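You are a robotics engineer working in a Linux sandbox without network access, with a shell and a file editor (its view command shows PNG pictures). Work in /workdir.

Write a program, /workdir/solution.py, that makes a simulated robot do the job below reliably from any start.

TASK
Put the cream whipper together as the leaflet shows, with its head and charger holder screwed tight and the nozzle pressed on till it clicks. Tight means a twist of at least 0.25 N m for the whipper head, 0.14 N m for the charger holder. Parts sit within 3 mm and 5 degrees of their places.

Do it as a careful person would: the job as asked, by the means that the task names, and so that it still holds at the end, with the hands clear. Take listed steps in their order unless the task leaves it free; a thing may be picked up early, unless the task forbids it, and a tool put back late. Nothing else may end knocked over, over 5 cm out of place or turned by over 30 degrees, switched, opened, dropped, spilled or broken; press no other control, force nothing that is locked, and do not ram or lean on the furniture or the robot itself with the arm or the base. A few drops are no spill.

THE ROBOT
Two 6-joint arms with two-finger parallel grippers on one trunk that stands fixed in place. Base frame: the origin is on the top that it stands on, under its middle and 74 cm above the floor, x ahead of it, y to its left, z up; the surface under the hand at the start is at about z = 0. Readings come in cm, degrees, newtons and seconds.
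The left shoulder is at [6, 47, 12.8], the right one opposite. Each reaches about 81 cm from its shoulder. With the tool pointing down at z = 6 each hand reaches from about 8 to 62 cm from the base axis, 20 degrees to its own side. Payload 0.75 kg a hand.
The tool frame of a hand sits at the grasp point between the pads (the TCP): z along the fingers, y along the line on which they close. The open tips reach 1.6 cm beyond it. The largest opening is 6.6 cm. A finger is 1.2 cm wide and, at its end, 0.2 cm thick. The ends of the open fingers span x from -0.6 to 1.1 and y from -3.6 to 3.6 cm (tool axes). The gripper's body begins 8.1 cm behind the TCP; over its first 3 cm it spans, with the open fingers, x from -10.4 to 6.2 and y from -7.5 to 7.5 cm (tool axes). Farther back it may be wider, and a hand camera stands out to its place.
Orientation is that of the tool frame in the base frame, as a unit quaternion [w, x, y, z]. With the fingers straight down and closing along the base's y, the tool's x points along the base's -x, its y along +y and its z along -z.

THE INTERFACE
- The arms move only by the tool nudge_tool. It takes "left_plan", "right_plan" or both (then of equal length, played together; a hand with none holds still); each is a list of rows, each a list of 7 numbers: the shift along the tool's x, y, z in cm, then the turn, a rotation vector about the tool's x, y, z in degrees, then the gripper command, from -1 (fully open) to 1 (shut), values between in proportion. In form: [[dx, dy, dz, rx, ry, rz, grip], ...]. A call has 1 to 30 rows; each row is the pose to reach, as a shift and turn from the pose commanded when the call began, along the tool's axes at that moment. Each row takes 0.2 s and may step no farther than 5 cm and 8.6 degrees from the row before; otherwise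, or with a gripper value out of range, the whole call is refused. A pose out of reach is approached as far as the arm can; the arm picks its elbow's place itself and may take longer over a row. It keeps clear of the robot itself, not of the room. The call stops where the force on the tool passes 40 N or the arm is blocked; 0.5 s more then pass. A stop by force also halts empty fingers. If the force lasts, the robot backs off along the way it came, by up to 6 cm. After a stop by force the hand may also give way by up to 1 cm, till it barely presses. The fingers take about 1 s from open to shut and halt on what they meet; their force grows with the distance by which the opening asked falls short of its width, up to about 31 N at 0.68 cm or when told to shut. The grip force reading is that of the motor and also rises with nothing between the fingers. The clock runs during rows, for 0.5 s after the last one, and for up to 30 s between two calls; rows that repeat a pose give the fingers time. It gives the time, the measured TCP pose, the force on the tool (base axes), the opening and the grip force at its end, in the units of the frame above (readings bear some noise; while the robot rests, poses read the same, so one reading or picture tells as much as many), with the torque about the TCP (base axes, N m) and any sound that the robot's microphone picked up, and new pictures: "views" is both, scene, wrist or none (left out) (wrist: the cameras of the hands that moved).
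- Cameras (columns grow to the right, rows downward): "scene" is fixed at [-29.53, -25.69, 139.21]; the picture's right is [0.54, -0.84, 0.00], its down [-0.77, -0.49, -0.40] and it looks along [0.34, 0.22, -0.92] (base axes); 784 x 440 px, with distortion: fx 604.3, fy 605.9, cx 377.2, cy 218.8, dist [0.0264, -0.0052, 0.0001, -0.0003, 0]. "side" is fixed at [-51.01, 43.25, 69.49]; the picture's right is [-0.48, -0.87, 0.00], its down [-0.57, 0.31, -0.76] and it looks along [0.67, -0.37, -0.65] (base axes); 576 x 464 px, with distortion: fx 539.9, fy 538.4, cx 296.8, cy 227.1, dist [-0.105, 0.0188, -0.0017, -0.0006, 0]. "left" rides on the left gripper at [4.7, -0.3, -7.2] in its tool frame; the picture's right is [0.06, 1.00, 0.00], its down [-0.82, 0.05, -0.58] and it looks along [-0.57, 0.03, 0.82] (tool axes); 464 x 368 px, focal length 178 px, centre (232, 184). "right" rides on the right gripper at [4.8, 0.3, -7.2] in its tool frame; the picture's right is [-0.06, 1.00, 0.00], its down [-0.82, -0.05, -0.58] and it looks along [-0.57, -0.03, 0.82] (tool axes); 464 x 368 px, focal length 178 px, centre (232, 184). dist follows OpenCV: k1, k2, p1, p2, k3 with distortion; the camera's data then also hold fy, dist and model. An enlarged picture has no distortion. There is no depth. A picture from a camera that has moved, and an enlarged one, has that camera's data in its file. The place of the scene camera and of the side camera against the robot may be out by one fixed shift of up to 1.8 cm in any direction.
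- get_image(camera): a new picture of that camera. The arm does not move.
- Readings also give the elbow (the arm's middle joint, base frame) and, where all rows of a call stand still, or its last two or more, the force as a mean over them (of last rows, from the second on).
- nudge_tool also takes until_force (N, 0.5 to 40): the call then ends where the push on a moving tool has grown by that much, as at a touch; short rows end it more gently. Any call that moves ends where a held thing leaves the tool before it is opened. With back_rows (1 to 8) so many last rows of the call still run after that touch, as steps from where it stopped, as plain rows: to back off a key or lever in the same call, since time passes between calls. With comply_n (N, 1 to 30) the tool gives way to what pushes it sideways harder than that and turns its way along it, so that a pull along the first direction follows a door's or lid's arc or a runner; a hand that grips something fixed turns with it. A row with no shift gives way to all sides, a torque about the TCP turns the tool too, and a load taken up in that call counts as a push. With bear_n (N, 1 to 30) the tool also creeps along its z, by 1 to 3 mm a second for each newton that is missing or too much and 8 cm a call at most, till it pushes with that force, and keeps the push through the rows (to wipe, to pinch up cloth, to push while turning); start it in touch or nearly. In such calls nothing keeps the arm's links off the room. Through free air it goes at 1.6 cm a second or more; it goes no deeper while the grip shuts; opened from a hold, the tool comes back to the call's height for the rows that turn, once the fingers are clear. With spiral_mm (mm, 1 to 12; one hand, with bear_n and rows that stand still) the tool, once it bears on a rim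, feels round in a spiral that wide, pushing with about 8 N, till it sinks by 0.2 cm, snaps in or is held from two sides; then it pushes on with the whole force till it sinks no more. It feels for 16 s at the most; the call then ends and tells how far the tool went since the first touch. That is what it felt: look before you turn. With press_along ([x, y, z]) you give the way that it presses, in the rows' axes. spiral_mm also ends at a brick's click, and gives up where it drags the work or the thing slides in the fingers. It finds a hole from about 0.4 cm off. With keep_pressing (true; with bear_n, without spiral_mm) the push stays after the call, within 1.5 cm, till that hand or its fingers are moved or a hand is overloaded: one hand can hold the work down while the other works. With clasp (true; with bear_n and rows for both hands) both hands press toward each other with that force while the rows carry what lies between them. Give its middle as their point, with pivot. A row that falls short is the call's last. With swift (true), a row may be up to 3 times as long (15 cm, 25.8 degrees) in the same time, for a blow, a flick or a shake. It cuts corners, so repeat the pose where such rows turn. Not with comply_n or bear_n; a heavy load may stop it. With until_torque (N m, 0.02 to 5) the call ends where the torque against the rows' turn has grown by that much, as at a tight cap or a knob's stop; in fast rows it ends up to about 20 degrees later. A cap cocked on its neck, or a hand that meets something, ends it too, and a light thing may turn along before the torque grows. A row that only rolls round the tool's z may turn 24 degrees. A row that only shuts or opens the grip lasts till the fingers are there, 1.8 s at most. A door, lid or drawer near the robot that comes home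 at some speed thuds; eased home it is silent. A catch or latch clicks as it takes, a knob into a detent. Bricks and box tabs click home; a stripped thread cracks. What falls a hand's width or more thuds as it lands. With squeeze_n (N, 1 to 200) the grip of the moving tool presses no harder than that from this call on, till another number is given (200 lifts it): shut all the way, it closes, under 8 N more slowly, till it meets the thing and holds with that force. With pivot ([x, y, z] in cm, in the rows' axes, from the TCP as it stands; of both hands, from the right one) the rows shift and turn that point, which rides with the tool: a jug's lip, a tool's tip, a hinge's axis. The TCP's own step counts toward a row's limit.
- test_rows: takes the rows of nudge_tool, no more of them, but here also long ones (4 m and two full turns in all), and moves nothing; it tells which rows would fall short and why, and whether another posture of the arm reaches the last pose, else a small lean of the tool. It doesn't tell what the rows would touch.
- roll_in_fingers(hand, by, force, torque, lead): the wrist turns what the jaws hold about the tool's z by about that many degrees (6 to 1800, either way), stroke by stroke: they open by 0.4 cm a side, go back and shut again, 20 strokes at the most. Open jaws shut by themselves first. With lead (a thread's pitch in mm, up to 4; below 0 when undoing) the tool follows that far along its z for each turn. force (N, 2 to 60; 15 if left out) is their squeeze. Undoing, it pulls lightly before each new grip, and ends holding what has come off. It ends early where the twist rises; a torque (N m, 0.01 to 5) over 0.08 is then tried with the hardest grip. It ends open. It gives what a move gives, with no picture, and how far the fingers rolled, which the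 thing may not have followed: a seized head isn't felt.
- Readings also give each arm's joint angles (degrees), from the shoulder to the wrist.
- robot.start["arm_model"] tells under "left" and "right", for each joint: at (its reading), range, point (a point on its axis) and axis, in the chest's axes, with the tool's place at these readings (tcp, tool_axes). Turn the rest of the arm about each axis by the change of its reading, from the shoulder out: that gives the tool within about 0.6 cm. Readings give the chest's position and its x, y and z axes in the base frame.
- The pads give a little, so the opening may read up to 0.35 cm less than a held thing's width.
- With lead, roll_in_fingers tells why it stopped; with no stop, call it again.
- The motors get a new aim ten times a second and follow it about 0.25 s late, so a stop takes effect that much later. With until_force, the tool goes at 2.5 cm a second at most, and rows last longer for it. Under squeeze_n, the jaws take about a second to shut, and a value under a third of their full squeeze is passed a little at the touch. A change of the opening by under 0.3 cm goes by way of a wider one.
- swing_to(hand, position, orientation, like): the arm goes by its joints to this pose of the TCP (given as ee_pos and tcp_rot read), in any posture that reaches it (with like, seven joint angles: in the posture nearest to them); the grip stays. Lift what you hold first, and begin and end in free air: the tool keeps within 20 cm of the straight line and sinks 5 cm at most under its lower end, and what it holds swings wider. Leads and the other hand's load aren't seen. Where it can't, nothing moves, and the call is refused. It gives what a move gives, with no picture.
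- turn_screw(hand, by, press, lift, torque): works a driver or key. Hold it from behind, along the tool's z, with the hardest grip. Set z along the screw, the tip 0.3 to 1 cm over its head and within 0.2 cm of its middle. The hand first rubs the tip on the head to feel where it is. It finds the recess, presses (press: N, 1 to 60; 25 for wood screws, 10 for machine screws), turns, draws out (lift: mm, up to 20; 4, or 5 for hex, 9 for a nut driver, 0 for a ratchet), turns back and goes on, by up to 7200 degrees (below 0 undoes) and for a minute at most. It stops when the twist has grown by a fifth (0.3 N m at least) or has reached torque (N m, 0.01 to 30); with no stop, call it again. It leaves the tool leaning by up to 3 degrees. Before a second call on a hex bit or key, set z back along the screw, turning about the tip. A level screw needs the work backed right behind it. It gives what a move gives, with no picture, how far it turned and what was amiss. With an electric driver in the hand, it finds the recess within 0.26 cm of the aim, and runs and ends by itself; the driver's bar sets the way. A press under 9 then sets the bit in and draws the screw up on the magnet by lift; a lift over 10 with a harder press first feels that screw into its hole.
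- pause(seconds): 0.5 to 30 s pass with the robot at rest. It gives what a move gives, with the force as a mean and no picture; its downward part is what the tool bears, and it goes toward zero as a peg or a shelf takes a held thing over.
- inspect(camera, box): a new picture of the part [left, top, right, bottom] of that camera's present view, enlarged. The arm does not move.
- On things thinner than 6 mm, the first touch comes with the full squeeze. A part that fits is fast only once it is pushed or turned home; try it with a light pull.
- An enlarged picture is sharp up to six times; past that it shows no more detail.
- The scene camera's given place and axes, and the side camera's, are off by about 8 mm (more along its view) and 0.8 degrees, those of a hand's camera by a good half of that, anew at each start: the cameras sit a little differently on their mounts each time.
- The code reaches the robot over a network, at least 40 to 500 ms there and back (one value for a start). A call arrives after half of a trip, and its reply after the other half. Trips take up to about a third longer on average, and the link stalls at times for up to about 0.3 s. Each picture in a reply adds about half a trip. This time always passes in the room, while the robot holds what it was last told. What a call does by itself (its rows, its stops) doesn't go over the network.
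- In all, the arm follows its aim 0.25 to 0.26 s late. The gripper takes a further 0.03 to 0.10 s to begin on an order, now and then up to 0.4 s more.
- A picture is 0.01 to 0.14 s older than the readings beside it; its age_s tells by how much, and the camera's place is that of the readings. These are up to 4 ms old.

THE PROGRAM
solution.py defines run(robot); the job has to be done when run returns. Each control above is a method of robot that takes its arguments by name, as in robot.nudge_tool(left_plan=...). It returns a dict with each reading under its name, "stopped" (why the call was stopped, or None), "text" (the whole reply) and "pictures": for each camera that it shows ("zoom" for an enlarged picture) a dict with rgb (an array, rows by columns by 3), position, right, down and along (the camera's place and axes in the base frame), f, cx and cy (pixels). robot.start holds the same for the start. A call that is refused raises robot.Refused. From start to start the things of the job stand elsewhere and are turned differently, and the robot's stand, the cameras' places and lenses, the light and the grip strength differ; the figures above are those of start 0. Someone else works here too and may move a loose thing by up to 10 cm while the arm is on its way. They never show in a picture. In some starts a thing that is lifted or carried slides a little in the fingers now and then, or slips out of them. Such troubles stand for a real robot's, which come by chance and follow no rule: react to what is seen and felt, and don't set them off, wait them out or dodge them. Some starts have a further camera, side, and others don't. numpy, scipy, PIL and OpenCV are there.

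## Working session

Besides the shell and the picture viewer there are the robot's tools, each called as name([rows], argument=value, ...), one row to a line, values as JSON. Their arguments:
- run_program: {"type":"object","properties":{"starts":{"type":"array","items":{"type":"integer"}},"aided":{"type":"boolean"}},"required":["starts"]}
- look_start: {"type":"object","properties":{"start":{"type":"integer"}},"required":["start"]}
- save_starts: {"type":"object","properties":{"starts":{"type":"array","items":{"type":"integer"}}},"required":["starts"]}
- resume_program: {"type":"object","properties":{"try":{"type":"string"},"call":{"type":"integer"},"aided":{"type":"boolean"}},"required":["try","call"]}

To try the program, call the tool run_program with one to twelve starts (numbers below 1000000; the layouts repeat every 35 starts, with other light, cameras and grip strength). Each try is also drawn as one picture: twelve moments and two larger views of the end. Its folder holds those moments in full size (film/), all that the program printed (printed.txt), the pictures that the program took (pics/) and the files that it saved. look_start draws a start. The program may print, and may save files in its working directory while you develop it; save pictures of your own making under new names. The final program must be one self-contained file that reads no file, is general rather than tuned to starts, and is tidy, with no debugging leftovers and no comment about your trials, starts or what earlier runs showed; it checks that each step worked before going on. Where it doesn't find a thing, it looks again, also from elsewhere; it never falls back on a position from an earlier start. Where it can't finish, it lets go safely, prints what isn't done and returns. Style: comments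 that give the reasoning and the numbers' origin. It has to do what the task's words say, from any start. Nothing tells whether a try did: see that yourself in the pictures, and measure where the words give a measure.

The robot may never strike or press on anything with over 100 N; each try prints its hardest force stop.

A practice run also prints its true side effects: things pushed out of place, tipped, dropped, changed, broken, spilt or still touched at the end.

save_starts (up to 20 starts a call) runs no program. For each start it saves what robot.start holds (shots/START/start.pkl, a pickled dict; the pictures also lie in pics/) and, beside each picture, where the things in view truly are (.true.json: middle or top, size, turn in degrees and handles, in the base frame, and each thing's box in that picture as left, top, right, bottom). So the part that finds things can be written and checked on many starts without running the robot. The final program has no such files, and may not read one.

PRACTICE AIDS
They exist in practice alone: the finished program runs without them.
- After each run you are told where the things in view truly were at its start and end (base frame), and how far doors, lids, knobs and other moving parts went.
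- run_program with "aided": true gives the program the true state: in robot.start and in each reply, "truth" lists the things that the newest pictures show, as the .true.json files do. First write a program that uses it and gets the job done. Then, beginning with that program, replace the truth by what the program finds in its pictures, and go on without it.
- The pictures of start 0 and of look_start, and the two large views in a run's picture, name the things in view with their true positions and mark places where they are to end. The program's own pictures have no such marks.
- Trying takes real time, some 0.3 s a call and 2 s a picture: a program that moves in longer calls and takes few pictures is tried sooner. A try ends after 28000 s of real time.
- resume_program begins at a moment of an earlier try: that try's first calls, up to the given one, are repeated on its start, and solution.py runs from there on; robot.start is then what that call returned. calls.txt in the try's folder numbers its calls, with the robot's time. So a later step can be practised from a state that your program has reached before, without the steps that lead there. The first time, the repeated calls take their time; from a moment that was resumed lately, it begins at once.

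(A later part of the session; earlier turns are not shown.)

```bash
cd /workdir && cat src/a_math.py src/b_vision.py
```

```text
import copy
import heapq
from collections import namedtuple
from contextlib import suppress

import cv2
import numpy as np
from scipy import ndimage
from scipy.linalg import block_diag
from scipy.optimize import least_squares
from scipy.spatial import ConvexHull
from scipy.spatial.transform import Rotation

UP = np.array([0.0, 0.0, 1.0])


# ---------------------------------------------------------------- poses (cm, degrees)

def vec(*v):
    return np.array(v, float)


def unit(v):
    return v / np.maximum(np.linalg.norm(v, axis=-1, keepdims=True), 1e-9)


def norm(v):
    return float(np.linalg.norm(v))


def turn(v):
    """Rotation matrix of a rotation vector in degrees."""
    return cv2.Rodrigues(np.radians(np.asarray(v, float)))[0]


def turn_of(R):
    return np.degrees(cv2.Rodrigues(R)[0].ravel())


def spin(angle):
    return turn([0, 0, angle])


def pitch(angle):
    return turn([0, angle, 0])


def between(a, b):
    """The shortest rotation that takes direction a to direction b."""
    axis = np.cross(unit(a), unit(b))
    return turn(unit(axis) * np.degrees(np.arctan2(norm(axis), unit(a) @ unit(b))))


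def angle_between(a, b):
    return float(np.degrees(np.arccos(np.clip(unit(a) @ unit(b), -1, 1))))


def bearing(v):
    return float(np.degrees(np.arctan2(v[1], v[0])))


def wrap(angle, period=360.0):
    return (angle + period / 2) % period - period / 2


class Pose:
    """A rigid placement; a @ b chains two of them, a(points) maps points."""

    def __init__(self, p=(0, 0, 0), R=np.eye(3)):
        self.p, self.R = np.array(p, float), np.array(R, float)

    def __matmul__(self, other):
        return Pose(self(other.p), self.R @ other.R)

    def __call__(self, points):
        return np.asarray(points, float) @ self.R.T + self.p

    def inv(self):
        return Pose(-self.R.T @ self.p, self.R.T)

    def moved(self, shift, rotation=(0, 0, 0)):
        """Shifted and turned about its own origin, both given in the outer axes."""
        return Pose(self.p + shift, turn(rotation) @ self.R)

    @property
    def axis(self):
        return self.R[:, 2]

    @property
    def yaw(self):
        return bearing(self.R[:, 0])


# ---------------------------------------------------------------- pictures and outlines

def grid(xs, ys):
    return np.stack(np.meshgrid(xs, ys, [0.0], indexing="ij"), -1).reshape(-1, 3)


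TABLE = grid(np.arange(-4, 25), np.arange(-35, 36))  # between the arms' bases there is mostly bare table


class View:
    """A picture and its camera. Edges are sought in two channels: brightness and warmth (red against blue)."""

    def __init__(self, picture, pose=None):
        self.rgb = picture["rgb"]
        self.h, self.w = self.rgb.shape[:2]
        axes = np.c_[picture["right"], picture["down"], picture["along"]]
        self.given = Pose(picture["position"], Rotation.from_matrix(axes).as_matrix())
        self.pose = pose or self.given
        self.f = vec(picture["f"], picture.get("fy", picture["f"]))
        self.centre = vec(picture["cx"], picture["cy"]) - 0.5  # array indices name pixel centres
        self.k = list(picture.get("dist", (0, 0)))[:2]
        self.covers = []  # (shape, pose) of what is known to stand in the way, such as the fingers
        self._slopes, self._tints = {}, None

    def pixels(self, points):
        q = self.pose.inv()(points)
        xy = q[..., :2] / np.maximum(q[..., 2:], 0.5)
        r2 = np.minimum((xy ** 2).sum(-1, keepdims=True), 1.0)
        return self.centre + self.f * xy * (1 + self.k[0] * r2 + self.k[1] * r2 ** 2)

    def rays(self, pixels):
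        xy = raw = (np.asarray(pixels, float) - self.centre) / self.f
        for _ in range(4 if any(self.k) else 0):
            r2 = (xy ** 2).sum(-1, keepdims=True)
            xy = raw / (1 + self.k[0] * r2 + self.k[1] * r2 ** 2)
        return np.concatenate([xy, np.ones_like(xy[..., :1])], -1) @ self.pose.R.T

    def on_level(self, pixels, z):
        """Where the pixels' rays meet the level plane at height z."""
        d = self.rays(pixels)
        return self.pose.p + d * ((z - self.pose.p[2]) / np.minimum(d[..., 2], -1e-3))[..., None]

    def scale(self, point):
        """Pixels per cm at a point."""
        return self.f[0] / max((point - self.pose.p) @ self.pose.axis, 1.0)

    def inside(self, uv, margin=2):
        return ((uv[..., 0] > margin) & (uv[..., 0] < self.w - 1 - margin)
                & (uv[..., 1] > margin) & (uv[..., 1] < self.h - 1 - margin))

    def sample(self, image, points):
        """The values of a picture-sized map where points (n, m, 3) show; NaN outside the picture."""
        uv = self.pixels(points).astype(np.float32)
        uv[(points - self.pose.p) @ self.pose.axis < 1] = -9
        return np.concatenate([cv2.remap(image, part[..., 0], part[..., 1], cv2.INTER_LINEAR, borderValue=np.nan)
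                               for part in np.array_split(uv, len(uv) // 30000 + 1)])  # OpenCV's limit on rows

    def tint(self, name):
        """How much each pixel has a colour (0 to 1). Colours count from the table's, which cancels light and cast."""
        if self._tints is None:
            rgb = np.log(cv2.GaussianBlur(self.rgb.astype(np.float32), (0, 0), 0.7) + 4)
            warm, light = rgb[..., 0] - rgb[..., 2], rgb.mean(2)
            w, l = (self.sample(image, TABLE[None])[0] for image in (warm, light))
            seen = np.isfinite(w)
            w, l = (w[seen], l[seen]) if seen.sum() > 100 else (warm[::4, ::4].ravel(), light[::4, ::4].ravel())
            table = (l > np.percentile(l, 85) - 0.5) & (w > np.percentile(w, 80) - 0.1)  # light and warm, unlike the floor
            warm, light = warm - np.median(w[table]), light - np.median(l[table])

            def ramp(x, zero, one):
                return np.clip((x - zero) / (one - zero), 0, 1)

            # Measured against the table (log of red over blue, log of brightness): gasket -1.1, -0.2; charger
            # 1.1, -0.9; block 0.5, -0.2; holder -0.25, -1.2; head -0.3, 0.45; nozzle -0.14, 0; bottle's mouth -0.2, -2.
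            dark, blue = ramp(light, -0.35, -0.8), ramp(warm, -0.5, -0.8)
            self._tints = dict(blue=blue, gold=ramp(warm, 0.3, 0.8), dark=dark * ramp(warm, 0.4, 0.2),
                               wood=ramp(warm, 0.1, 0.3), pale=ramp(warm, -0.01, -0.14) * (1 - dark) * (1 - blue),
                               paper=ramp(warm, -0.02, -0.08) * (1 - dark), table=ramp(np.abs(warm), 0.13, 0.07) * (1 - dark))
        return self._tints[name]

    def slopes(self, blur):
        """Gradients (brightness u, v, warmth u, v), scaled so that a step reads as its relative height."""
        if blur not in self._slopes:
            rgb = self.rgb.astype(np.float32)
            grey = cv2.GaussianBlur(rgb.mean(2), (0, 0), blur)
            floor = 0.25 * np.percentile(grey, 75) + 4  # keeps the grain of dark areas from counting
            warm = cv2.GaussianBlur(rgb[..., 0] - rgb[..., 2], (0, 0), blur) / (grey + floor)
            level = cv2.GaussianBlur(grey, (0, 0), 2 * blur + 1) + floor
            gain = 2.5 * np.hypot(blur, 0.8) / 8
            self._slopes[blur] = gain * np.dstack([
                cv2.Sobel(grey, -1, 1, 0) / level, cv2.Sobel(grey, -1, 0, 1) / level,
                cv2.Sobel(warm, -1, 1, 0), cv2.Sobel(warm, -1, 0, 1)])
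        return self._slopes[blur]

    def edge_strength(self, uv, normal, cue, blur):
        """How well pixels uv (n, m, 2) show an edge with these normals (n, 2) and cues (n, 2)."""
        uv = uv.astype(np.float32)
        g = cv2.remap(self.slopes(blur), uv[..., 0], uv[..., 1], cv2.INTER_LINEAR)
        nu, nv = normal[:, :1], normal[:, 1:]
        across = np.stack([g[..., 0] * nu + g[..., 1] * nv, g[..., 2] * nu + g[..., 3] * nv])
        along = np.stack([g[..., 1] * nu - g[..., 0] * nv, g[..., 3] * nu - g[..., 2] * nv])
        w = cue.T[:, :, None]
        signed = (w * across).sum(0) - np.abs((w * along).sum(0))
        either = np.hypot(*across) - np.hypot(*along)
        return np.maximum(np.where(cue.any(1)[:, None], signed, either), 0)


# What changes on crossing an edge outward, as weights on (brightness, warmth).
ANY, LIGHTER, DARKER = (0, 0), (1, 0), (-1, 0)
FROM_BLUE, TO_BLUE, FROM_WHITE, FROM_GREY = (0, 0.7), (0, -0.7), (-0.6, 2), (1.5, 1.5)


class Shape:
    """A part as turned solids plus the marked edges that show well in a picture."""

    def __init__(self, solids, rings=(), lines=(), blocks=(), colour=None):
        # solid: (centre xy, closed profile [(r, z)] running outward, up and back in, cue or None, z range)
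        # ring: (centre xy, r, z, cue); line: (start, end, outward, cue); block: (pose, half sizes)
        self.solids = [(vec(*c, 0), np.array(p, float), cue, span) for c, p, cue, span in solids]
        # colour: (tint, points that have it, points that have not), in a frame whose x points toward the camera
        self.rings, self.lines, self.blocks, self.colour = rings, lines, blocks, colour
        self.round = not lines
        self.height = max([p[:, 1].max() for _, p, _, _ in self.solids], default=0.0)
        self.radius = max([p[:, 0].max() + norm(c) for c, p, _, _ in self.solids], default=1.0)
        self.middle = vec(0, 0, self.height / 2)
        self.sections = []
        for _, profile, _, _ in self.solids:  # cross-sections at 0.2 mm, shaved so that an edge can't hide itself
            both = np.r_[profile, profile[::-1] * (-1, 1)]
            mask = np.zeros((int(self.height * 50) + 10, 400), np.uint8)
            cv2.fillPoly(mask, [np.int32(np.round(both * 50)) + (200, 5)], 1)
            self.sections.append(cv2.erode(mask, np.ones((3, 3), np.uint8))[:, 200:] > 0)

    def contains(self, q):
        hit = np.zeros(q.shape[:-1], bool)
        for (c, _, _, _), section in zip(self.solids, self.sections):
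            i = np.clip(np.round(q[..., 2] * 50).astype(int) + 5, 0, len(section) - 1)
            j = np.minimum(np.round(np.hypot(q[..., 0] - c[0], q[..., 1] - c[1]) * 50).astype(int), 199)
            hit |= section[i, j]
        for pose, half in self.blocks:
            hit |= (np.abs(pose.inv()(q)) < np.array(half) - 0.03).all(-1)
        return hit

    def hides(self, points, eye):
        """Which points (own frame) this shape hides from the eye."""
        d = unit(eye - points)
        reach = np.hypot(self.radius, self.height / 2) + 1.5
        start = np.maximum(((self.middle - points) * d).sum(1) - reach, 0.06)
        t = start[:, None] + 2 * reach * np.linspace(0, 1, 70) ** 1.5
        return self.contains(points[:, None] + t[..., None] * d[:, None]).any(1)

    def outline(self, eye, step):
        """Rows (point, tangent, outward, cue, edge number) of the edges seen from the eye, in the own frame."""
        rows = []

        def add(points, tangent, outward, cue, number):
            n = len(points)
            rows.append(np.c_[points, np.broadcast_to(tangent, (n, 3)), np.broadcast_to(outward, (n, 3)),
                              np.broadcast_to(cue, (n, 2)), np.full(n, number)])

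        def circle(r):
            a = np.linspace(0, 2 * np.pi, max(10, int(2 * np.pi * r / step)), endpoint=False)
            return np.c_[np.cos(a), np.sin(a), 0 * a], np.c_[-np.sin(a), np.cos(a), 0 * a]

        def spaced(a, b):
            n = max(1, int(round(norm(b - a) / step)))
            return a + (b - a) * ((np.arange(n) + 0.5) / n)[:, None]

        for number, (c, r, z, cue) in enumerate(self.rings):
            radial, tangent = circle(r)
            add(vec(*c, z) + r * radial, tangent, radial, cue, number)
        for number, (a, b, outward, cue) in enumerate(self.lines, 50):
            add(spaced(a, b), unit(b - a), outward, cue, number)
        for index, (c, profile, cue, span) in enumerate(self.solids):
            if cue is None:
                continue
            e = eye - c
            rho, phi = max(np.hypot(e[0], e[1]), 1e-6), np.arctan2(e[1], e[0])
            normals = unit(np.diff(profile, axis=0))[:, ::-1] * (1, -1)
            for i, ((r, z), (nr, nz)) in enumerate(zip(profile, normals)):
                r2, z2 = profile[i + 1]
                number = 100 * (index + 1) + i
                if i and r > 0 and span[0] <= z <= span[1]:  # a corner is outline where one of its faces turns away
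                    radial, tangent = circle(r)
                    mr, mz = normals[i - 1]
                    lean = radial @ e - r
                    keep = (mr * lean + mz * (e[2] - z)) * (nr * lean + nz * (e[2] - z)) < 0
                    if mr * nz - mz * nr > 0 and keep.any():
                        add((c + z * UP + r * radial)[keep], tangent[keep],
                            ((nr + mr) * radial + (nz + mz) * UP)[keep], cue, number)
                cosine = (nr * r + nz * (z - e[2])) / (nr * rho) if nr > 0.05 else 2
                if abs(cosine) < 1 and span[0] <= min(z, z2) and max(z, z2) <= span[1]:
                    for a in (phi + np.arccos(cosine), phi - np.arccos(cosine)):  # the two grazing lines of a cone
                        radial = vec(np.cos(a), np.sin(a), 0)
                        p, q = c + r * radial + z * UP, c + r2 * radial + z2 * UP
                        add(spaced(p, q), unit(q - p), nr * radial + nz * UP, cue, number + 50)
        rows = np.concatenate(rows) if rows else np.zeros((0, 12))
        return rows[~self.hides(rows[:, :3], eye)]


class Outline:
    """The edges of a placed shape that a view should show."""

    def __init__(self, view, shape, pose, others=(), spacing=4.0, clip=True):
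        step = np.clip(spacing / view.scale(pose(shape.middle)), 0.06, 0.7)
        rows = shape.outline(pose.inv()(view.pose.p), step)
        self.total = max(len(rows), 1)
        points = pose(rows[:, :3])
        keep = (points - view.pose.p) @ view.pose.axis > 1
        for other, place in [*others, *view.covers]:
            keep &= ~other.hides(place.inv()(points), place.inv()(view.pose.p))
        uv = view.pixels(points)
        if clip:
            keep &= view.inside(uv)
        rows, self.points, self.uv = rows[keep], points[keep], uv[keep]
        self.local, self.cue, self.number = rows[:, :3], rows[:, 9:11], rows[:, 11].astype(int)
        tangent = view.pixels(self.points + 0.01 * rows[:, 3:6] @ pose.R.T) - self.uv
        outward = view.pixels(self.points + 0.01 * rows[:, 6:9] @ pose.R.T) - self.uv
        normal = unit(tangent[:, ::-1] * (1, -1))
        self.normal = normal * np.where((normal * outward).sum(1) < 0, -1, 1)[:, None]
        self.view = view

    def __len__(self):
        return len(self.uv)

    def offsets(self, reach):
        """For each point the distance (px, outward) to the likeliest edge within reach, and the trust in it."""
        blur = 0.8 if reach < 5 else 1.5
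        t = np.arange(-1.5 * reach - 1, 1.5 * reach + 1.01, 0.5)
        s = self.view.edge_strength(self.uv[:, None] + t[:, None] * self.normal[:, None], self.normal, self.cue, blur)
        peak = np.zeros(s.shape, bool)
        peak[:, 1:-1] = (s[:, 1:-1] >= s[:, :-2]) & (s[:, 1:-1] > s[:, 2:])
        merit = peak * s ** 2 / (s ** 2 + 0.12 ** 2)
        best = np.clip((merit * np.exp(-0.5 * (t / reach) ** 2)).argmax(1), 2, len(t) - 3)
        n = np.arange(len(s))
        left, mid, right = s[n, best - 2], s[n, best], s[n, best + 2]
        shift = np.clip(0.5 * (right - left) / np.maximum(2 * mid - left - right, 1e-6), -0.5, 0.5)
        return t[best] + shift, merit[n, best]

    def best_shift(self, reach, blur=1.5):
        """The shift in the picture (px) that lays the outline best on edges, and its merit (0 to 1)."""
        axis = np.arange(-reach, reach + 0.01, max(blur, reach / 45))
        shifts = np.stack(np.meshgrid(axis, axis), -1).reshape(-1, 2)
        pick = slice(None, None, max(1, len(self) // 120))
        s = self.view.edge_strength(self.uv[pick, None] + shifts, self.normal[pick], self.cue[pick], blur)
        merit = (s / (s + 0.1)).mean(0) * (1 - 0.1 * (shifts ** 2).sum(1) / reach ** 2)
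        return shifts[merit.argmax()], float(merit.max())

    def sensitivity(self, origin):
        """Outward pixel motion per cm of shift and per degree of turn about the origin (n, 6)."""
        d = np.stack([((self.view.pixels(self.points + 0.01 * e) - self.uv) * self.normal).sum(1) / 0.01
                      for e in np.eye(3)], 1)
        return np.c_[d, np.radians(np.cross(self.points - origin, d))]


def fit(view, shape, pose, loose, reach=0.0, others=(), origin=None, depths=(0,)):
    """Lay a shape on the picture's edges, starting from a guess.

    loose: how far the guess may be out (shifts in cm, then turns in degrees about the origin, in the outer axes).
    reach: pixels within which the outline is first sought as a whole, at each of the depths (cm farther away).
    """
    origin = shape.middle if origin is None else origin
    loose = np.asarray(loose, float)
    outline = Outline(view, shape, pose, others)
    if len(outline) < 8:
        return Fit(view, shape, pose, outline)
    moved, best = np.zeros(6), -1
    for depth in depths if reach else ():
        away = depth * unit(pose(origin) - view.pose.p)
        outline = Outline(view, shape, pose.moved(away), others)
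        shift, merit = outline.best_shift(reach, 1.5 if view.scale(pose.p) * shape.radius > 15 else 0.8)
        if merit > best:
            J = outline.sensitivity(pose(origin))[:, :3]
            across = np.linalg.solve(J.T @ J + np.diag(loose[:3] ** -2.0) * 10, J.T @ (outline.normal @ shift))
            moved[:3], best = away + across, merit
    pose = pose.moved(moved[:3])
    widest = np.clip(0.17 * view.scale(pose.p), 2.0, 8.0)
    for window in np.geomspace(widest, 1.5, 6):
        outline = Outline(view, shape, pose, others, spacing=np.clip(view.scale(pose.p) / 8, 1.5, 4))
        if len(outline) < 8:
            break
        gaps, trust = outline.offsets(window)
        J = outline.sensitivity(pose(origin))
        step = np.zeros(6)
        for _ in range(3):
            w = trust / (1 + ((gaps - J @ step) / (window / 2)) ** 2) * min(1, 60 / len(gaps)) / (window / 3) ** 2
            step = np.linalg.solve(J.T @ (w[:, None] * J) + np.diag(loose ** -2), J.T @ (w * gaps) - moved / loose ** 2)
        moved += step
        centre = pose(origin)
        pose = Pose(centre + step[:3], turn(step[3:]) @ pose.R) @ Pose(-origin)
    return Fit(view, shape, pose, Outline(view, shape, pose, others, spacing=np.clip(view.scale(pose.p) / 8, 1.5, 4)))


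class Fit:
    """A fitted pose; merit is the share of its visible outline that lies on an edge, shown the share that is visible."""

    def __init__(self, view, shape, pose, outline):
        self.view, self.shape, self.pose, self.outline = view, shape, pose, outline
        self.shown, self.merit = len(outline) / outline.total, 0.0
        if len(outline) >= 8:
            slack = 0.6 + 0.02 * view.scale(pose.p)  # the models are good to about 0.2 mm
            self.gaps, trust = outline.offsets(1.5 * slack)
            self.trust = trust / (1 + (self.gaps / slack) ** 4)
            self.merit = float(self.trust.mean())

    @property
    def all_round(self):
        """Like merit, but low if the top, the sides or the bottom fail: a slim thing's sides fit at any height."""
        if not self.merit:
            return 0.0
        down = self.outline.normal[:, 1]
        parts = [max(self.trust[part].mean(), 0.02) if part.any() else 0.3 for part in (down < -0.6, abs(down) <= 0.6, down > 0.6)]
        return float(np.prod(parts) ** (1 / 3))

    def evidence(self):
        """(S, b): the edges say S @ move = b for a small move of the shape about its middle, in units of the error."""
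        middle = self.pose(self.shape.middle)
        scale = self.view.scale(middle)
        bias = 0.012 + 0.2 / scale  # cm by which an edge may be misplaced all round
        w = np.sqrt(self.trust * min(1, 30 / len(self.trust))) / (bias * scale)
        Q, S = np.linalg.qr(self.outline.sensitivity(middle) * w[:, None])
        ray = middle - self.view.pose.p
        doubt = np.diag([0.04 ** 2] * 3 + [(0.1 + np.degrees(bias / max(self.shape.height, self.shape.radius))) ** 2] * 3)
        doubt[:3, :3] += np.outer(ray, ray) * (0.003 + bias / self.shape.radius) ** 2  # size tells depth only roughly
        white = np.linalg.inv(np.linalg.cholesky(np.eye(6) + S @ doubt @ S.T))
        return white @ S, white @ Q.T @ (w * self.gaps)


def colour_match(view, shape, spots, yaw=None):
    """For each spot, how much more of the shape's colour lies where it would stand than around it (up to 1)."""
    x = unit((view.pose.p - spots) * (1, 1, 0)) if yaw is None else np.broadcast_to(spin(yaw)[:, 0], spots.shape)
    frames = np.stack([x, np.cross(UP, x), 0 * x + UP], 1)
    tint, inner, outer = shape.colour

    def share(image, probes):  # what lies outside the picture counts against, once it is more than a third
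        values = view.sample(image, spots[:, None] + probes @ frames)
        return np.nansum(values, 1) / np.maximum(np.isfinite(values).sum(1), 0.67 * len(probes))

    return share(view.tint(tint), inner) + share((1 - view.tint(tint)) * (0.4 + 0.6 * view.tint("table")), outer) - 1


def peaks(points, scores, apart, least, count):
    """Indices of the best scores whose points lie apart."""
    scores, found = scores.copy(), []
    while len(scores) and len(found) < count and scores.max() > least:
        found.append(int(scores.argmax()))
        scores[np.linalg.norm(points - points[found[-1]], axis=1) < apart] = -1
    return found


class Hull:
    """A convex solid. Distances are taken to its faces' planes, which errs on the safe side at edges."""

    def __init__(self, corners):
        self.faces = np.unique(ConvexHull(corners).equations.round(6), axis=0)

    def distance(self, points):
        return (points @ self.faces[:, :3].T + self.faces[:, 3]).max(-1)

    def hides(self, points, eye):
        """Clips each line of sight against the faces; it is hidden if a piece is left."""
        far, near = points @ self.faces[:, :3].T + self.faces[:, 3] + 0.05, self.faces[:, :3] @ eye + self.faces[:, 3] + 0.05
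        t = near / np.where(np.abs(near - far) < 1e-9, 1e-9, near - far)
        enter, leave = np.where(near > far, t, 0).max(1), np.where(near > far, 1, t).min(1)
        return np.maximum(enter, 0) < np.minimum(leave, 1)


class Balls:
    """A solid made of balls, given as rows (x, y, z, radius)."""

    def __init__(self, rows):
        self.centres, self.radii = rows[:, :3], rows[:, 3]

    def distance(self, points):
        return (np.linalg.norm(points[..., None, :] - self.centres, axis=-1) - self.radii).min(-1)

    def hides(self, points, eye):
        c, length = self.centres - eye, np.linalg.norm(points - eye, axis=1, keepdims=True)
        along = (points - eye) @ c.T / length
        return ((along > 0) & (along < length) & ((c ** 2).sum(1) - along ** 2 < self.radii ** 2)).any(1)
```

```bash
cd /workdir && cat src/c_parts.py src/d_kin.py src/e_survey.py
```

```text
# ---------------------------------------------------------------- the things (cm; measured in enlarged pictures)

MID = (0, 0)
ALL = (-1, 99)
HEAD_TOP, INLET_TOP, STEM_TOP = 2.9, 4.4, 4.13
INLET, STEM = (1.37, 0), (-1.76, 0)


def hoops(*sizes, n=8):
    """Points on level circles (radius, height)."""
    a = np.linspace(0, 2 * np.pi, n, endpoint=False)
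    return np.concatenate([np.c_[r * np.cos(a), r * np.sin(a), z + 0 * a] for r, z in sizes])


def halo(r, top, foot=0.0):
    """Points round an upright cylinder's outline for a camera toward +x: before its foot, beside it, past its top."""
    return np.array([p for p in hoops((r, foot)) if p[0] > -0.01] + [p for p in hoops((r, top)) if p[0] < 0.01]
                    + [(0, s * r, foot + f * (top - foot)) for s in (-1, 1) for f in (0.33, 0.67)])


def box(*ranges):
    return np.stack(np.meshgrid(*ranges), -1).reshape(-1, 3).astype(float)


def edges(corners, cue):
    """The sides of a flat polygon, given counterclockwise, as lines."""
    corners = [vec(*c) for c in corners]
    normal = np.cross(corners[1] - corners[0], corners[2] - corners[1])
    return [(a, b, unit(np.cross(b - a, normal)), cue) for a, b in zip(corners, corners[1:] + corners[:1])]


LEVER = Pose((-1.0, 2.85, 3.85), turn([17, 0, 0])), vec(0.58, 1.45, 0.16)
SQUARE = np.array([(-1, -1, 1), (1, -1, 1), (1, 1, 1), (-1, 1, 1)])

BOTTLE = Shape([(MID, [(0, 0), (3.12, 0), (3.12, 0.95), (3.05, 1.0), (3.05, 9.7), (2.93, 10.25), (2.35, 11.6),
                       (2.35, 13.4), (2.14, 13.4), (2.14, 2), (0, 2)], ANY, (5, 11))],
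               [(MID, 2.14, 13.4, LIGHTER), (MID, 2.34, 13.4, DARKER), (MID, 3.12, 0.02, LIGHTER), (MID, 3.05, 1.01, DARKER)],
               colour=("dark", hoops((0.7, 13.4), (1.6, 13.4)), halo(3.7, 13.4, 2)))
FLANK = Shape([(MID, BOTTLE.solids[0][1], ANY, (1, 10))])  # all that a camera beside the bottle sees of it
GASKET = Shape([(MID, [(1.62, 0), (1.85, 0), (2.05, 0.4), (2.05, 0.66), (2.35, 0.66), (2.35, 1.06), (2.3, 1.1),
                       (1.57, 1.1), (1.62, 0)], FROM_BLUE, (0.6, 1.2))],
               [(MID, 1.62, 0.02, TO_BLUE)],
               colour=("blue", hoops((1.95, 1.1), n=12), np.r_[halo(2.9, 1.1, 0.4), hoops((0.5, 0.5), n=6)]))
HEAD = Shape([(MID, [(0, 0), (2.9, 0), (2.92, HEAD_TOP - 0.16), (2.78, HEAD_TOP), (0, HEAD_TOP)], ANY, ALL),
              (INLET, [(0, 2), (1.04, 2), (1.04, INLET_TOP - 0.1), (0.95, INLET_TOP), (0.7, INLET_TOP),
                       (0.48, INLET_TOP - 0.3), (0.48, 3), (0, 3)], None, ALL),
              (STEM, [(0, 2), (0.43, 2), (0.43, STEM_TOP - 0.15), (0.3, STEM_TOP), (0, STEM_TOP)], None, ALL)],
             [(MID, 2.78, HEAD_TOP, DARKER), (INLET, 0.7, INLET_TOP, LIGHTER), (INLET, 0.95, INLET_TOP, DARKER),
              (INLET, 1.04, 2.98, LIGHTER), (STEM, 0.3, STEM_TOP, DARKER), (STEM, 0.43, 2.98, LIGHTER)],
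             edges(LEVER[0](SQUARE * LEVER[1]), LIGHTER), [LEVER],
             colour=("pale", hoops((1.2, HEAD_TOP), (2.4, HEAD_TOP), n=10), halo(3.5, HEAD_TOP)))
CHARGER = Shape([(MID, [(0, 0), (0.4, 0), (0.4, 0.9), (0.87, 1.9), (0.87, 5.6), (0.8, 5.94), (0.62, 6.22), (0.34, 6.41),
                        (0, 6.48)], LIGHTER, ALL)],
                colour=("gold", hoops((0.45, 2), (0.45, 3.7), (0.45, 5.4), n=4), halo(1.4, 6, 1.5)))
HOLDER = Shape([(MID, [(0, 0), (1.44, 0), (1.44, 6.69), (0.95, 7.2), (0, 7.2)], LIGHTER, ALL)],
               [(MID, 0.93, 7.2, DARKER)],
               colour=("dark", hoops((0.9, 0.3), (0.9, 2.5), (0.9, 4.5), (1.0, 6.6), n=4), halo(2.0, 7)))
NOZZLE = Shape([(MID, [(0, 0), (0.87, 0), (0.79, 1.0), (0.77, 2), (0.77, 2.1), (0, 2.1)], FROM_GREY, (-1, 2)),
                (MID, [(0, 1.9), (0.77, 1.9), (0.77, 2), (0.74, 3.0), (0.46, 4.28), (0.43, 4.4), (0.27, 4.4), (0.27, 3), (0, 3)],
                 FROM_WHITE, (2, 4.3))],
               [(MID, 0.27, 4.4, LIGHTER), (MID, 0.43, 4.4, DARKER)],
               colour=("pale", hoops((0.4, 2.2), (0.4, 3.2), (0.4, 4.2), n=4), halo(1.5, 3.8)))
BLOCK = Shape([(MID, [(0, 0), (2.5, 0), (2.5, 3.2), (0, 3.2)], None, ALL)], [(MID, 1.0, 3.2, LIGHTER)],
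              edges(SQUARE * (3, 2.5, 3.2), ANY),
              colour=("wood", hoops((1.6, 3.2), (2.2, 3.2)), halo(4.2, 3.2)))


def on_board(*rows):
    """Points of the leaflet's slanted board from (across, up) in cm; it faces -y."""
    return np.array([(u, -9.65 + 0.48 * v, 0.88 * v) for u, v in rows])


LEAFLET = Shape([], lines=edges(on_board((-21, 0), (21, 0), (21, 30), (-21, 30)), FROM_WHITE),
                colour=("paper", on_board(*[(u, 1) for u in range(-20, 21, 4)], *[(u, v) for u in (-20, 20) for v in (3, 8, 13, 18)]),
                        on_board(*[(u, -1.3) for u in range(-20, 21, 4)], *[(u, v) for u in (-22.5, 22.5) for v in (0, 1, 2, 8, 12)])))
LEAFLET.middle, LEAFLET.radius, LEAFLET.height = vec(0, -2.5, 13), 22.0, 26.5

# The most telling things come first, so that a search can leave out the places that they take up.
SHAPES = dict(gasket=GASKET, block=BLOCK, charger=CHARGER, bottle=BOTTLE, holder=HOLDER, head=HEAD, nozzle=NOZZLE)
# The score from which a find counts: between the worst of the thing itself and the best of look-alikes.
SURE = dict(gasket=0.3, block=0.38, charger=0.24, bottle=0.2, holder=0.34, head=0.17, nozzle=0.22)

# What an arm has to keep clear of, as convex solids.
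HULLS = dict(leaflet=Hull(np.r_[box((-21, 21), (-9.7, 9.7), (0,)), box((-21, 21), (4, 6), (26.5,))]),
             gasket=Hull(hoops((2.4, 0), (2.4, 1.1), n=12)), block=Hull(box((-3, 3), (-2.5, 2.5), (0, 3.2))),
             charger=Hull(hoops((1, 0), (1, 6.5))), holder=Hull(hoops((1.5, 0), (1.5, 7.2))),
             bottle=Hull(hoops((3.2, 0), (3.2, 10), (2.4, 13.4), n=12)), head=Hull(hoops((3, 0), (3, 3), (2.3, 4.4), n=12)),
             lever=Hull(LEVER[0](box((-1, 1), (-1, 1), (-1, 1)) * LEVER[1])), nozzle=Hull(hoops((0.9, 0), (0.6, 4.4))))
# The robot's own fixed parts: the trunk's foot, pole and head, and each arm's plate, turret and box.
FIXED = [Hull(hoops((4.9, 0), (4.9, 4), (3.7, 10), n=12)),
         Hull(np.r_[hoops((2.3, 10)) + (-1, 0, 0), hoops((2.3, 54)) + (-15.5, 0, 0)]),
         Hull(np.r_[box((-18, -12), (-3, 3), (54,)), box((-16, -7), (-5, 5), (62, 69))]),
         *[Hull(points + (6, y, 0)) for y in (-47, 47)
           for points in (hoops((11, 0), (11, 2)), hoops((7, 0), (7, 16)), box((-21, -7), (-5, 5), (0, 5)))]]

# Tool frame, y counted from a finger's inner face; triangulated from hand pictures at four openings.
TIP, TIP_X = 1.6, 0.33  # the tips end 1.6 cm beyond the TCP; their middle lies a little toward the hand camera
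PAD = vec(TIP_X, 0, TIP - 0.2)  # the fingers toe in, so they pinch just behind their ends
FINGER_EDGES = [((0.79, 0.243, 1.39), (1.28, 1.152, -0.82), (1, 0.5, 0.4)),
                ((0.82, -0.01, 1.58), (-0.05, -0.01, 1.585), (0, -1, 1)),
                ((-0.263, 0.0, 1.4), (-2.01, 0.497, -2.955), (-1, -1, 0.3))]
FINGER_HULL = [(0.95, -0.1, 1.75), (-0.3, -0.1, 1.75), (0.95, 0.35, 1.75), (1.75, 0.55, -2.5), (1.85, 2.2, -2.5),
               (2.7, 1.0, -5), (2.7, 3.2, -5), (-2.85, 0.55, -5.4), (2.7, 4.2, -8), (-3.5, 4.2, -8), (-3.5, 0.8, -8)]


def on_finger(points, opening, side):
    return (np.array(points, float) + (0, opening / 2, 0)) * (1, side, 1)


def finger_edges(opening):
    """The fingers as a shape; fitting it tells how the hand camera sits on the hand."""
    shape = Shape([], lines=[(on_finger(a, opening, s), on_finger(b, opening, s), vec(*out) * (1, s, 1), LIGHTER)
                             for a, b, out in FINGER_EDGES for s in (-1, 1)])
    shape.radius, shape.middle = opening / 2 + 1, vec(0, 0, 0.5)
    return shape


def finger_hulls(opening):
    return [Hull(on_finger(FINGER_HULL, opening, side)) for side in (-1, 1)]


# How a part is held: the height above its foot at which the pads pinch it, how far the tips reach past that, the
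# opening that then reads, and the greatest height at which it is still safe after a slide.
Grip = namedtuple("Grip", "height depth width limit")
GRIPS = dict(bottle=Grip(12.3, 0.2, 4.6, 13.0), gasket=Grip(0.88, 0.43, 4.57, 1.5), head=Grip(1.0, 0.2, 5.73, 2.2),
             charger=Grip(4.2, 0.2, 1.59, 5.5), holder=Grip(4.9, 0.2, 2.74, 6.4), nozzle=Grip(2.7, 0.2, 1.31, 3.2))
# Where it goes, in the leaflet's order: on which part and where on that; the heights of its foot above that part's
# where it passes over everything, begins to enter and comes to rest; and how far aside it must be to let the hand
# camera see the seat.
Seat = namedtuple("Seat", "on at over entry rest aside")
SEATS = dict(gasket=Seat("bottle", MID, 13.4, 13.4, 12.8, 4.2), head=Seat("bottle", MID, 13.9, 13.9, 12.8, 4.4),
             charger=Seat("head", INLET, 4.5, INLET_TOP, 3.0, 2.0), holder=Seat("head", INLET, 9.5, INLET_TOP, 3.8, 2.5),
             nozzle=Seat("head", STEM, 4.5, STEM_TOP, 3.6, 0.0))
# The threads: cm a turn, degrees from resting to seated, N m a degree from there on, and by how much the twist should
# grow, at best and at the least. That is more than the 0.25 and 0.14 N m asked for, as a reading scatters by 0.02.
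Thread = namedtuple("Thread", "lead travel slope aim enough")
THREADS = dict(head=Thread(0.3, 1080, 0.065, 0.34, 0.29), holder=Thread(0.2, 1070, 0.02, 0.22, 0.18))


# ---------------------------------------------------------------- arm geometry

# Lengths and joint ranges as in robot.start["arm_model"]. Angles here are: waist, shoulder, elbow, forearm roll,
# wrist pitch, wrist roll, all right-handed (the left arm's readings mirror the three rolls).
SHOULDER = {"left": vec(6, 47, 12.8), "right": vec(6, -47, 12.8)}
UPPER, FORE, HAND = vec(6, 0, 30), 30.0, 19.97
LOWEST, HIGHEST = vec(-175, -104, 2, -175, -105, -175), vec(175, 70, 178, 175, 126, 175)


def links(side, a):
    """Elbow point, wrist point and tool pose for joint angles a."""
    R = spin(a[0]) @ pitch(a[1])
    elbow = SHOULDER[side] + R @ UPPER
    R = R @ pitch(a[2])
    wrist = elbow + FORE * R[:, 2]
    R = R @ spin(a[3]) @ pitch(a[4]) @ spin(a[5])
    return elbow, wrist, Pose(wrist + HAND * R[:, 2], R)


def joints(side, tool, like):
    """Joint angles (elbow up, wrist most like the given angles) that give this tool pose, or None if too far."""
    w = tool.p - HAND * tool.axis - SHOULDER[side]
    d, upper = norm(w), norm(UPPER)
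    if not 8 < d < upper + FORE - 0.01:
        return None
    sight = np.degrees(np.arctan2(np.hypot(w[0], w[1]), w[2]))
    arm = sight - np.degrees(np.arccos((d * d + upper ** 2 - FORE ** 2) / (2 * d * upper)))
    fore = sight + np.degrees(np.arccos((d * d + FORE ** 2 - upper ** 2) / (2 * d * FORE)))
    shoulder = arm - bearing(UPPER[::-2])
    M = (spin(bearing(w)) @ pitch(fore)).T @ tool.R
    bend = np.degrees(np.arccos(np.clip(M[2, 2], -1, 1)))
    twist = bearing(M[:, 2])
    last = bearing(((spin(twist) @ pitch(bend)).T @ M)[:, 0])
    wrists = [like[3:] + wrap(vec(*wrist) - like[3:]) for wrist in ((twist, bend, last), (twist + 180, -bend, last + 180))]
    wrist = min(wrists, key=lambda v: norm((v - like[3:]) * (1, 2, 0.3)))
    return vec(bearing(w), shoulder, fore - shoulder, *wrist)


def hinges(side, a):
    """A point on each joint's axis and the axis' direction."""
    elbow, wrist, tool = links(side, a)
    across = spin(a[0])[:, 1]
    fore = unit(wrist - elbow)
    points = [SHOULDER[side], SHOULDER[side], elbow, wrist, wrist, wrist]
    return np.array(points), np.array([UP, across, across, fore, turn(fore * a[3]) @ across, tool.axis])


# ---------------------------------------------------------------- calibration

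class Survey:
    """One least-squares estimate of the arms' joint offsets, all cameras' mounts and the places of standing things.

    The readings are some degrees off, but constant joint offsets explain nearly all of that. Things of known shape
    that stand upright on the table serve as landmarks: every sighting of one improves the whole estimate.
    """

    def __init__(self):
        self.index, self.mounts, self.sightings = {}, {}, []
        self.x, self.cov = np.zeros(0), np.zeros((0, 0))
        self.old, self.pull = np.zeros((0, 0)), np.zeros(0)  # the priors and older sightings say: old @ x = pull

    def declare(self, key, value, sigma):
        self.index[key] = np.arange(len(self.x), len(self.x) + len(value))
        variance = np.square(sigma)
        self.x, self.cov = np.r_[self.x, value], block_diag(self.cov, np.diag(variance))
        self.old, self.pull = block_diag(self.old, np.diag(1 / variance)), np.r_[self.pull, value / variance]

    def __getitem__(self, key):
        return self.x[self.index[key]]

    def add_camera(self, name, mount):
        """mount: the given pose, of a hand camera in its tool's frame. The sigmas are the stated errors."""
        self.mounts[name] = mount
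        if name in SHOULDER:
            self.declare(name, np.zeros(6), [0.5, 0.35, 0.6] + [0.4] * 3)
            self.declare((name, "joints"), np.zeros(6), [1.2, 1.2, 1.5, 2.5, 2.5, 2.0])
            self.declare((name, "foot"), np.zeros(3), [0.3, 0.3, 0.1])
        else:
            self.declare(name, np.zeros(6), [1.2] * 3 + [0.6] * 3)

    def add_mark(self, pose, spread, rise):
        """A new landmark (x, y, z, yaw); spread and rise are how far its place and its height are in doubt."""
        key = len(self.index)
        self.declare(key, vec(*pose.p, pose.yaw), [spread, spread, rise, 20])
        return key

    def mark(self, key):
        return Pose(self[key][:3], spin(self[key][3]))

    def mount(self, name):
        return self.mounts[name].moved(self[name][:3], self[name][3:])

    def tool(self, side, angles):
        """Where the tool truly is at these joint readings."""
        return links(side, angles + self[side, "joints"])[2].moved(self[side, "foot"])

    def angles(self, side, tool, like):
        """The joint readings at which the tool is truly at this pose, or None."""
        a = joints(side, tool.moved(-self[side, "foot"]), like)
        return None if a is None else a - self[side, "joints"]

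    def camera(self, name, angles=None):
        return self.mount(name) if angles is None else self.tool(name, angles) @ self.mount(name)

    def _drift(self, name, angles, point, key):
        """How a landmark moves against a camera (shift at the point, turn) per unit of each unknown."""
        J = np.zeros((6, len(self.x)))

        def hinge(columns, origins, axes):
            J[:, columns] = -np.r_[np.radians(np.cross(axes, point - origins)).T, axes.T]

        frame = np.eye(3) if angles is None else self.tool(name, angles).R
        J[:3, self.index[name][:3]] = -frame
        hinge(self.index[name][3:], self.camera(name, angles).p, frame.T)
        if angles is not None and key != "fingers":
            hinge(self.index[name, "joints"], *hinges(name, angles + self[name, "joints"]))
            J[:3, self.index[name, "foot"]] = -np.eye(3)
        if key not in ("fingers", None):
            J[[0, 1, 2, 5], self.index[key]] = 1
        return J

    def doubt(self, view, point, key=None):
        """Standard deviation (cm across the line of sight) of where a view should show a landmark's point."""
        J = self._drift(view.name, view.angles, point, key)[:3]
        J = view.pose.R[:, :2].T @ J
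        return float(np.sqrt(np.linalg.eigvalsh(J @ self.cov @ J.T)[-1]))

    @staticmethod
    def _sighting(found, key):
        view = found.view
        S, b = found.evidence()
        return view.name, view.angles, key, found.shape, view.pose.inv() @ found.pose, S @ block_diag(view.pose.R, view.pose.R), b

    def _residual(self, name, angles, key, shape, seen, S, b):
        camera = self.camera(name, angles)
        seen = camera @ seen
        expected = self.tool(name, angles) if key == "fingers" else self.mark(key)
        turned = turn_of(between(seen.axis, expected.axis) if shape.round else expected.R @ seen.R.T)
        S = S @ block_diag(camera.R.T, camera.R.T)
        J = self._drift(name, angles, seen(shape.middle), key)
        if shape.round:
            J[5] = 0
        return S @ np.r_[expected(shape.middle) - seen(shape.middle), turned] - b, S @ J

    def absorb(self, fits):
        """Take in one picture's fits (by landmark, or "fingers"); returns the keys of those that disagree with the rest."""
        sightings = {key: self._sighting(found, key) for key, found in fits.items()}
        rows = {key: self._residual(*sighting) for key, sighting in sightings.items()}

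        def misfit(without=None):
            kept = [row for key, row in rows.items() if key != without]
            if not kept:
                return 0.0
            r, J = (np.concatenate(part) for part in zip(*kept))
            return r @ np.linalg.solve(np.eye(len(r)) + J @ self.cov @ J.T, r)

        while rows:
            worst = min(rows, key=misfit)
            if misfit() - misfit(worst) < 7 ** 2:  # seven standard deviations
                break
            del rows[worst]
        self.sightings += [sightings[key] for key in rows]
        for n in range(3 if rows else 0):
            self._improve(settled=n > 0, retire=max(0, len(self.sightings) - 30) if n == 2 else 0)
        return [key for key in fits if key not in rows]

    def _improve(self, settled, retire):
        """One Gauss-Newton step. Sightings that fit badly lose weight; the oldest are kept only as linear terms."""
        H, g = self.old.copy(), self.pull.copy()
        for i, sighting in enumerate(self.sightings, 1):
            r, J = self._residual(*sighting)
            w = 1 / (1 + r @ r / 16) if settled else 1 / np.sqrt(1 + r @ r / 400)
            H += w * J.T @ J
            g += w * J.T @ (J @ self.x - r)
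            if i == retire:
                self.old, self.pull = H.copy(), g.copy()
        del self.sightings[:retire]
        self.cov = np.linalg.inv(H)
        self.x = np.linalg.solve(H, g)
```

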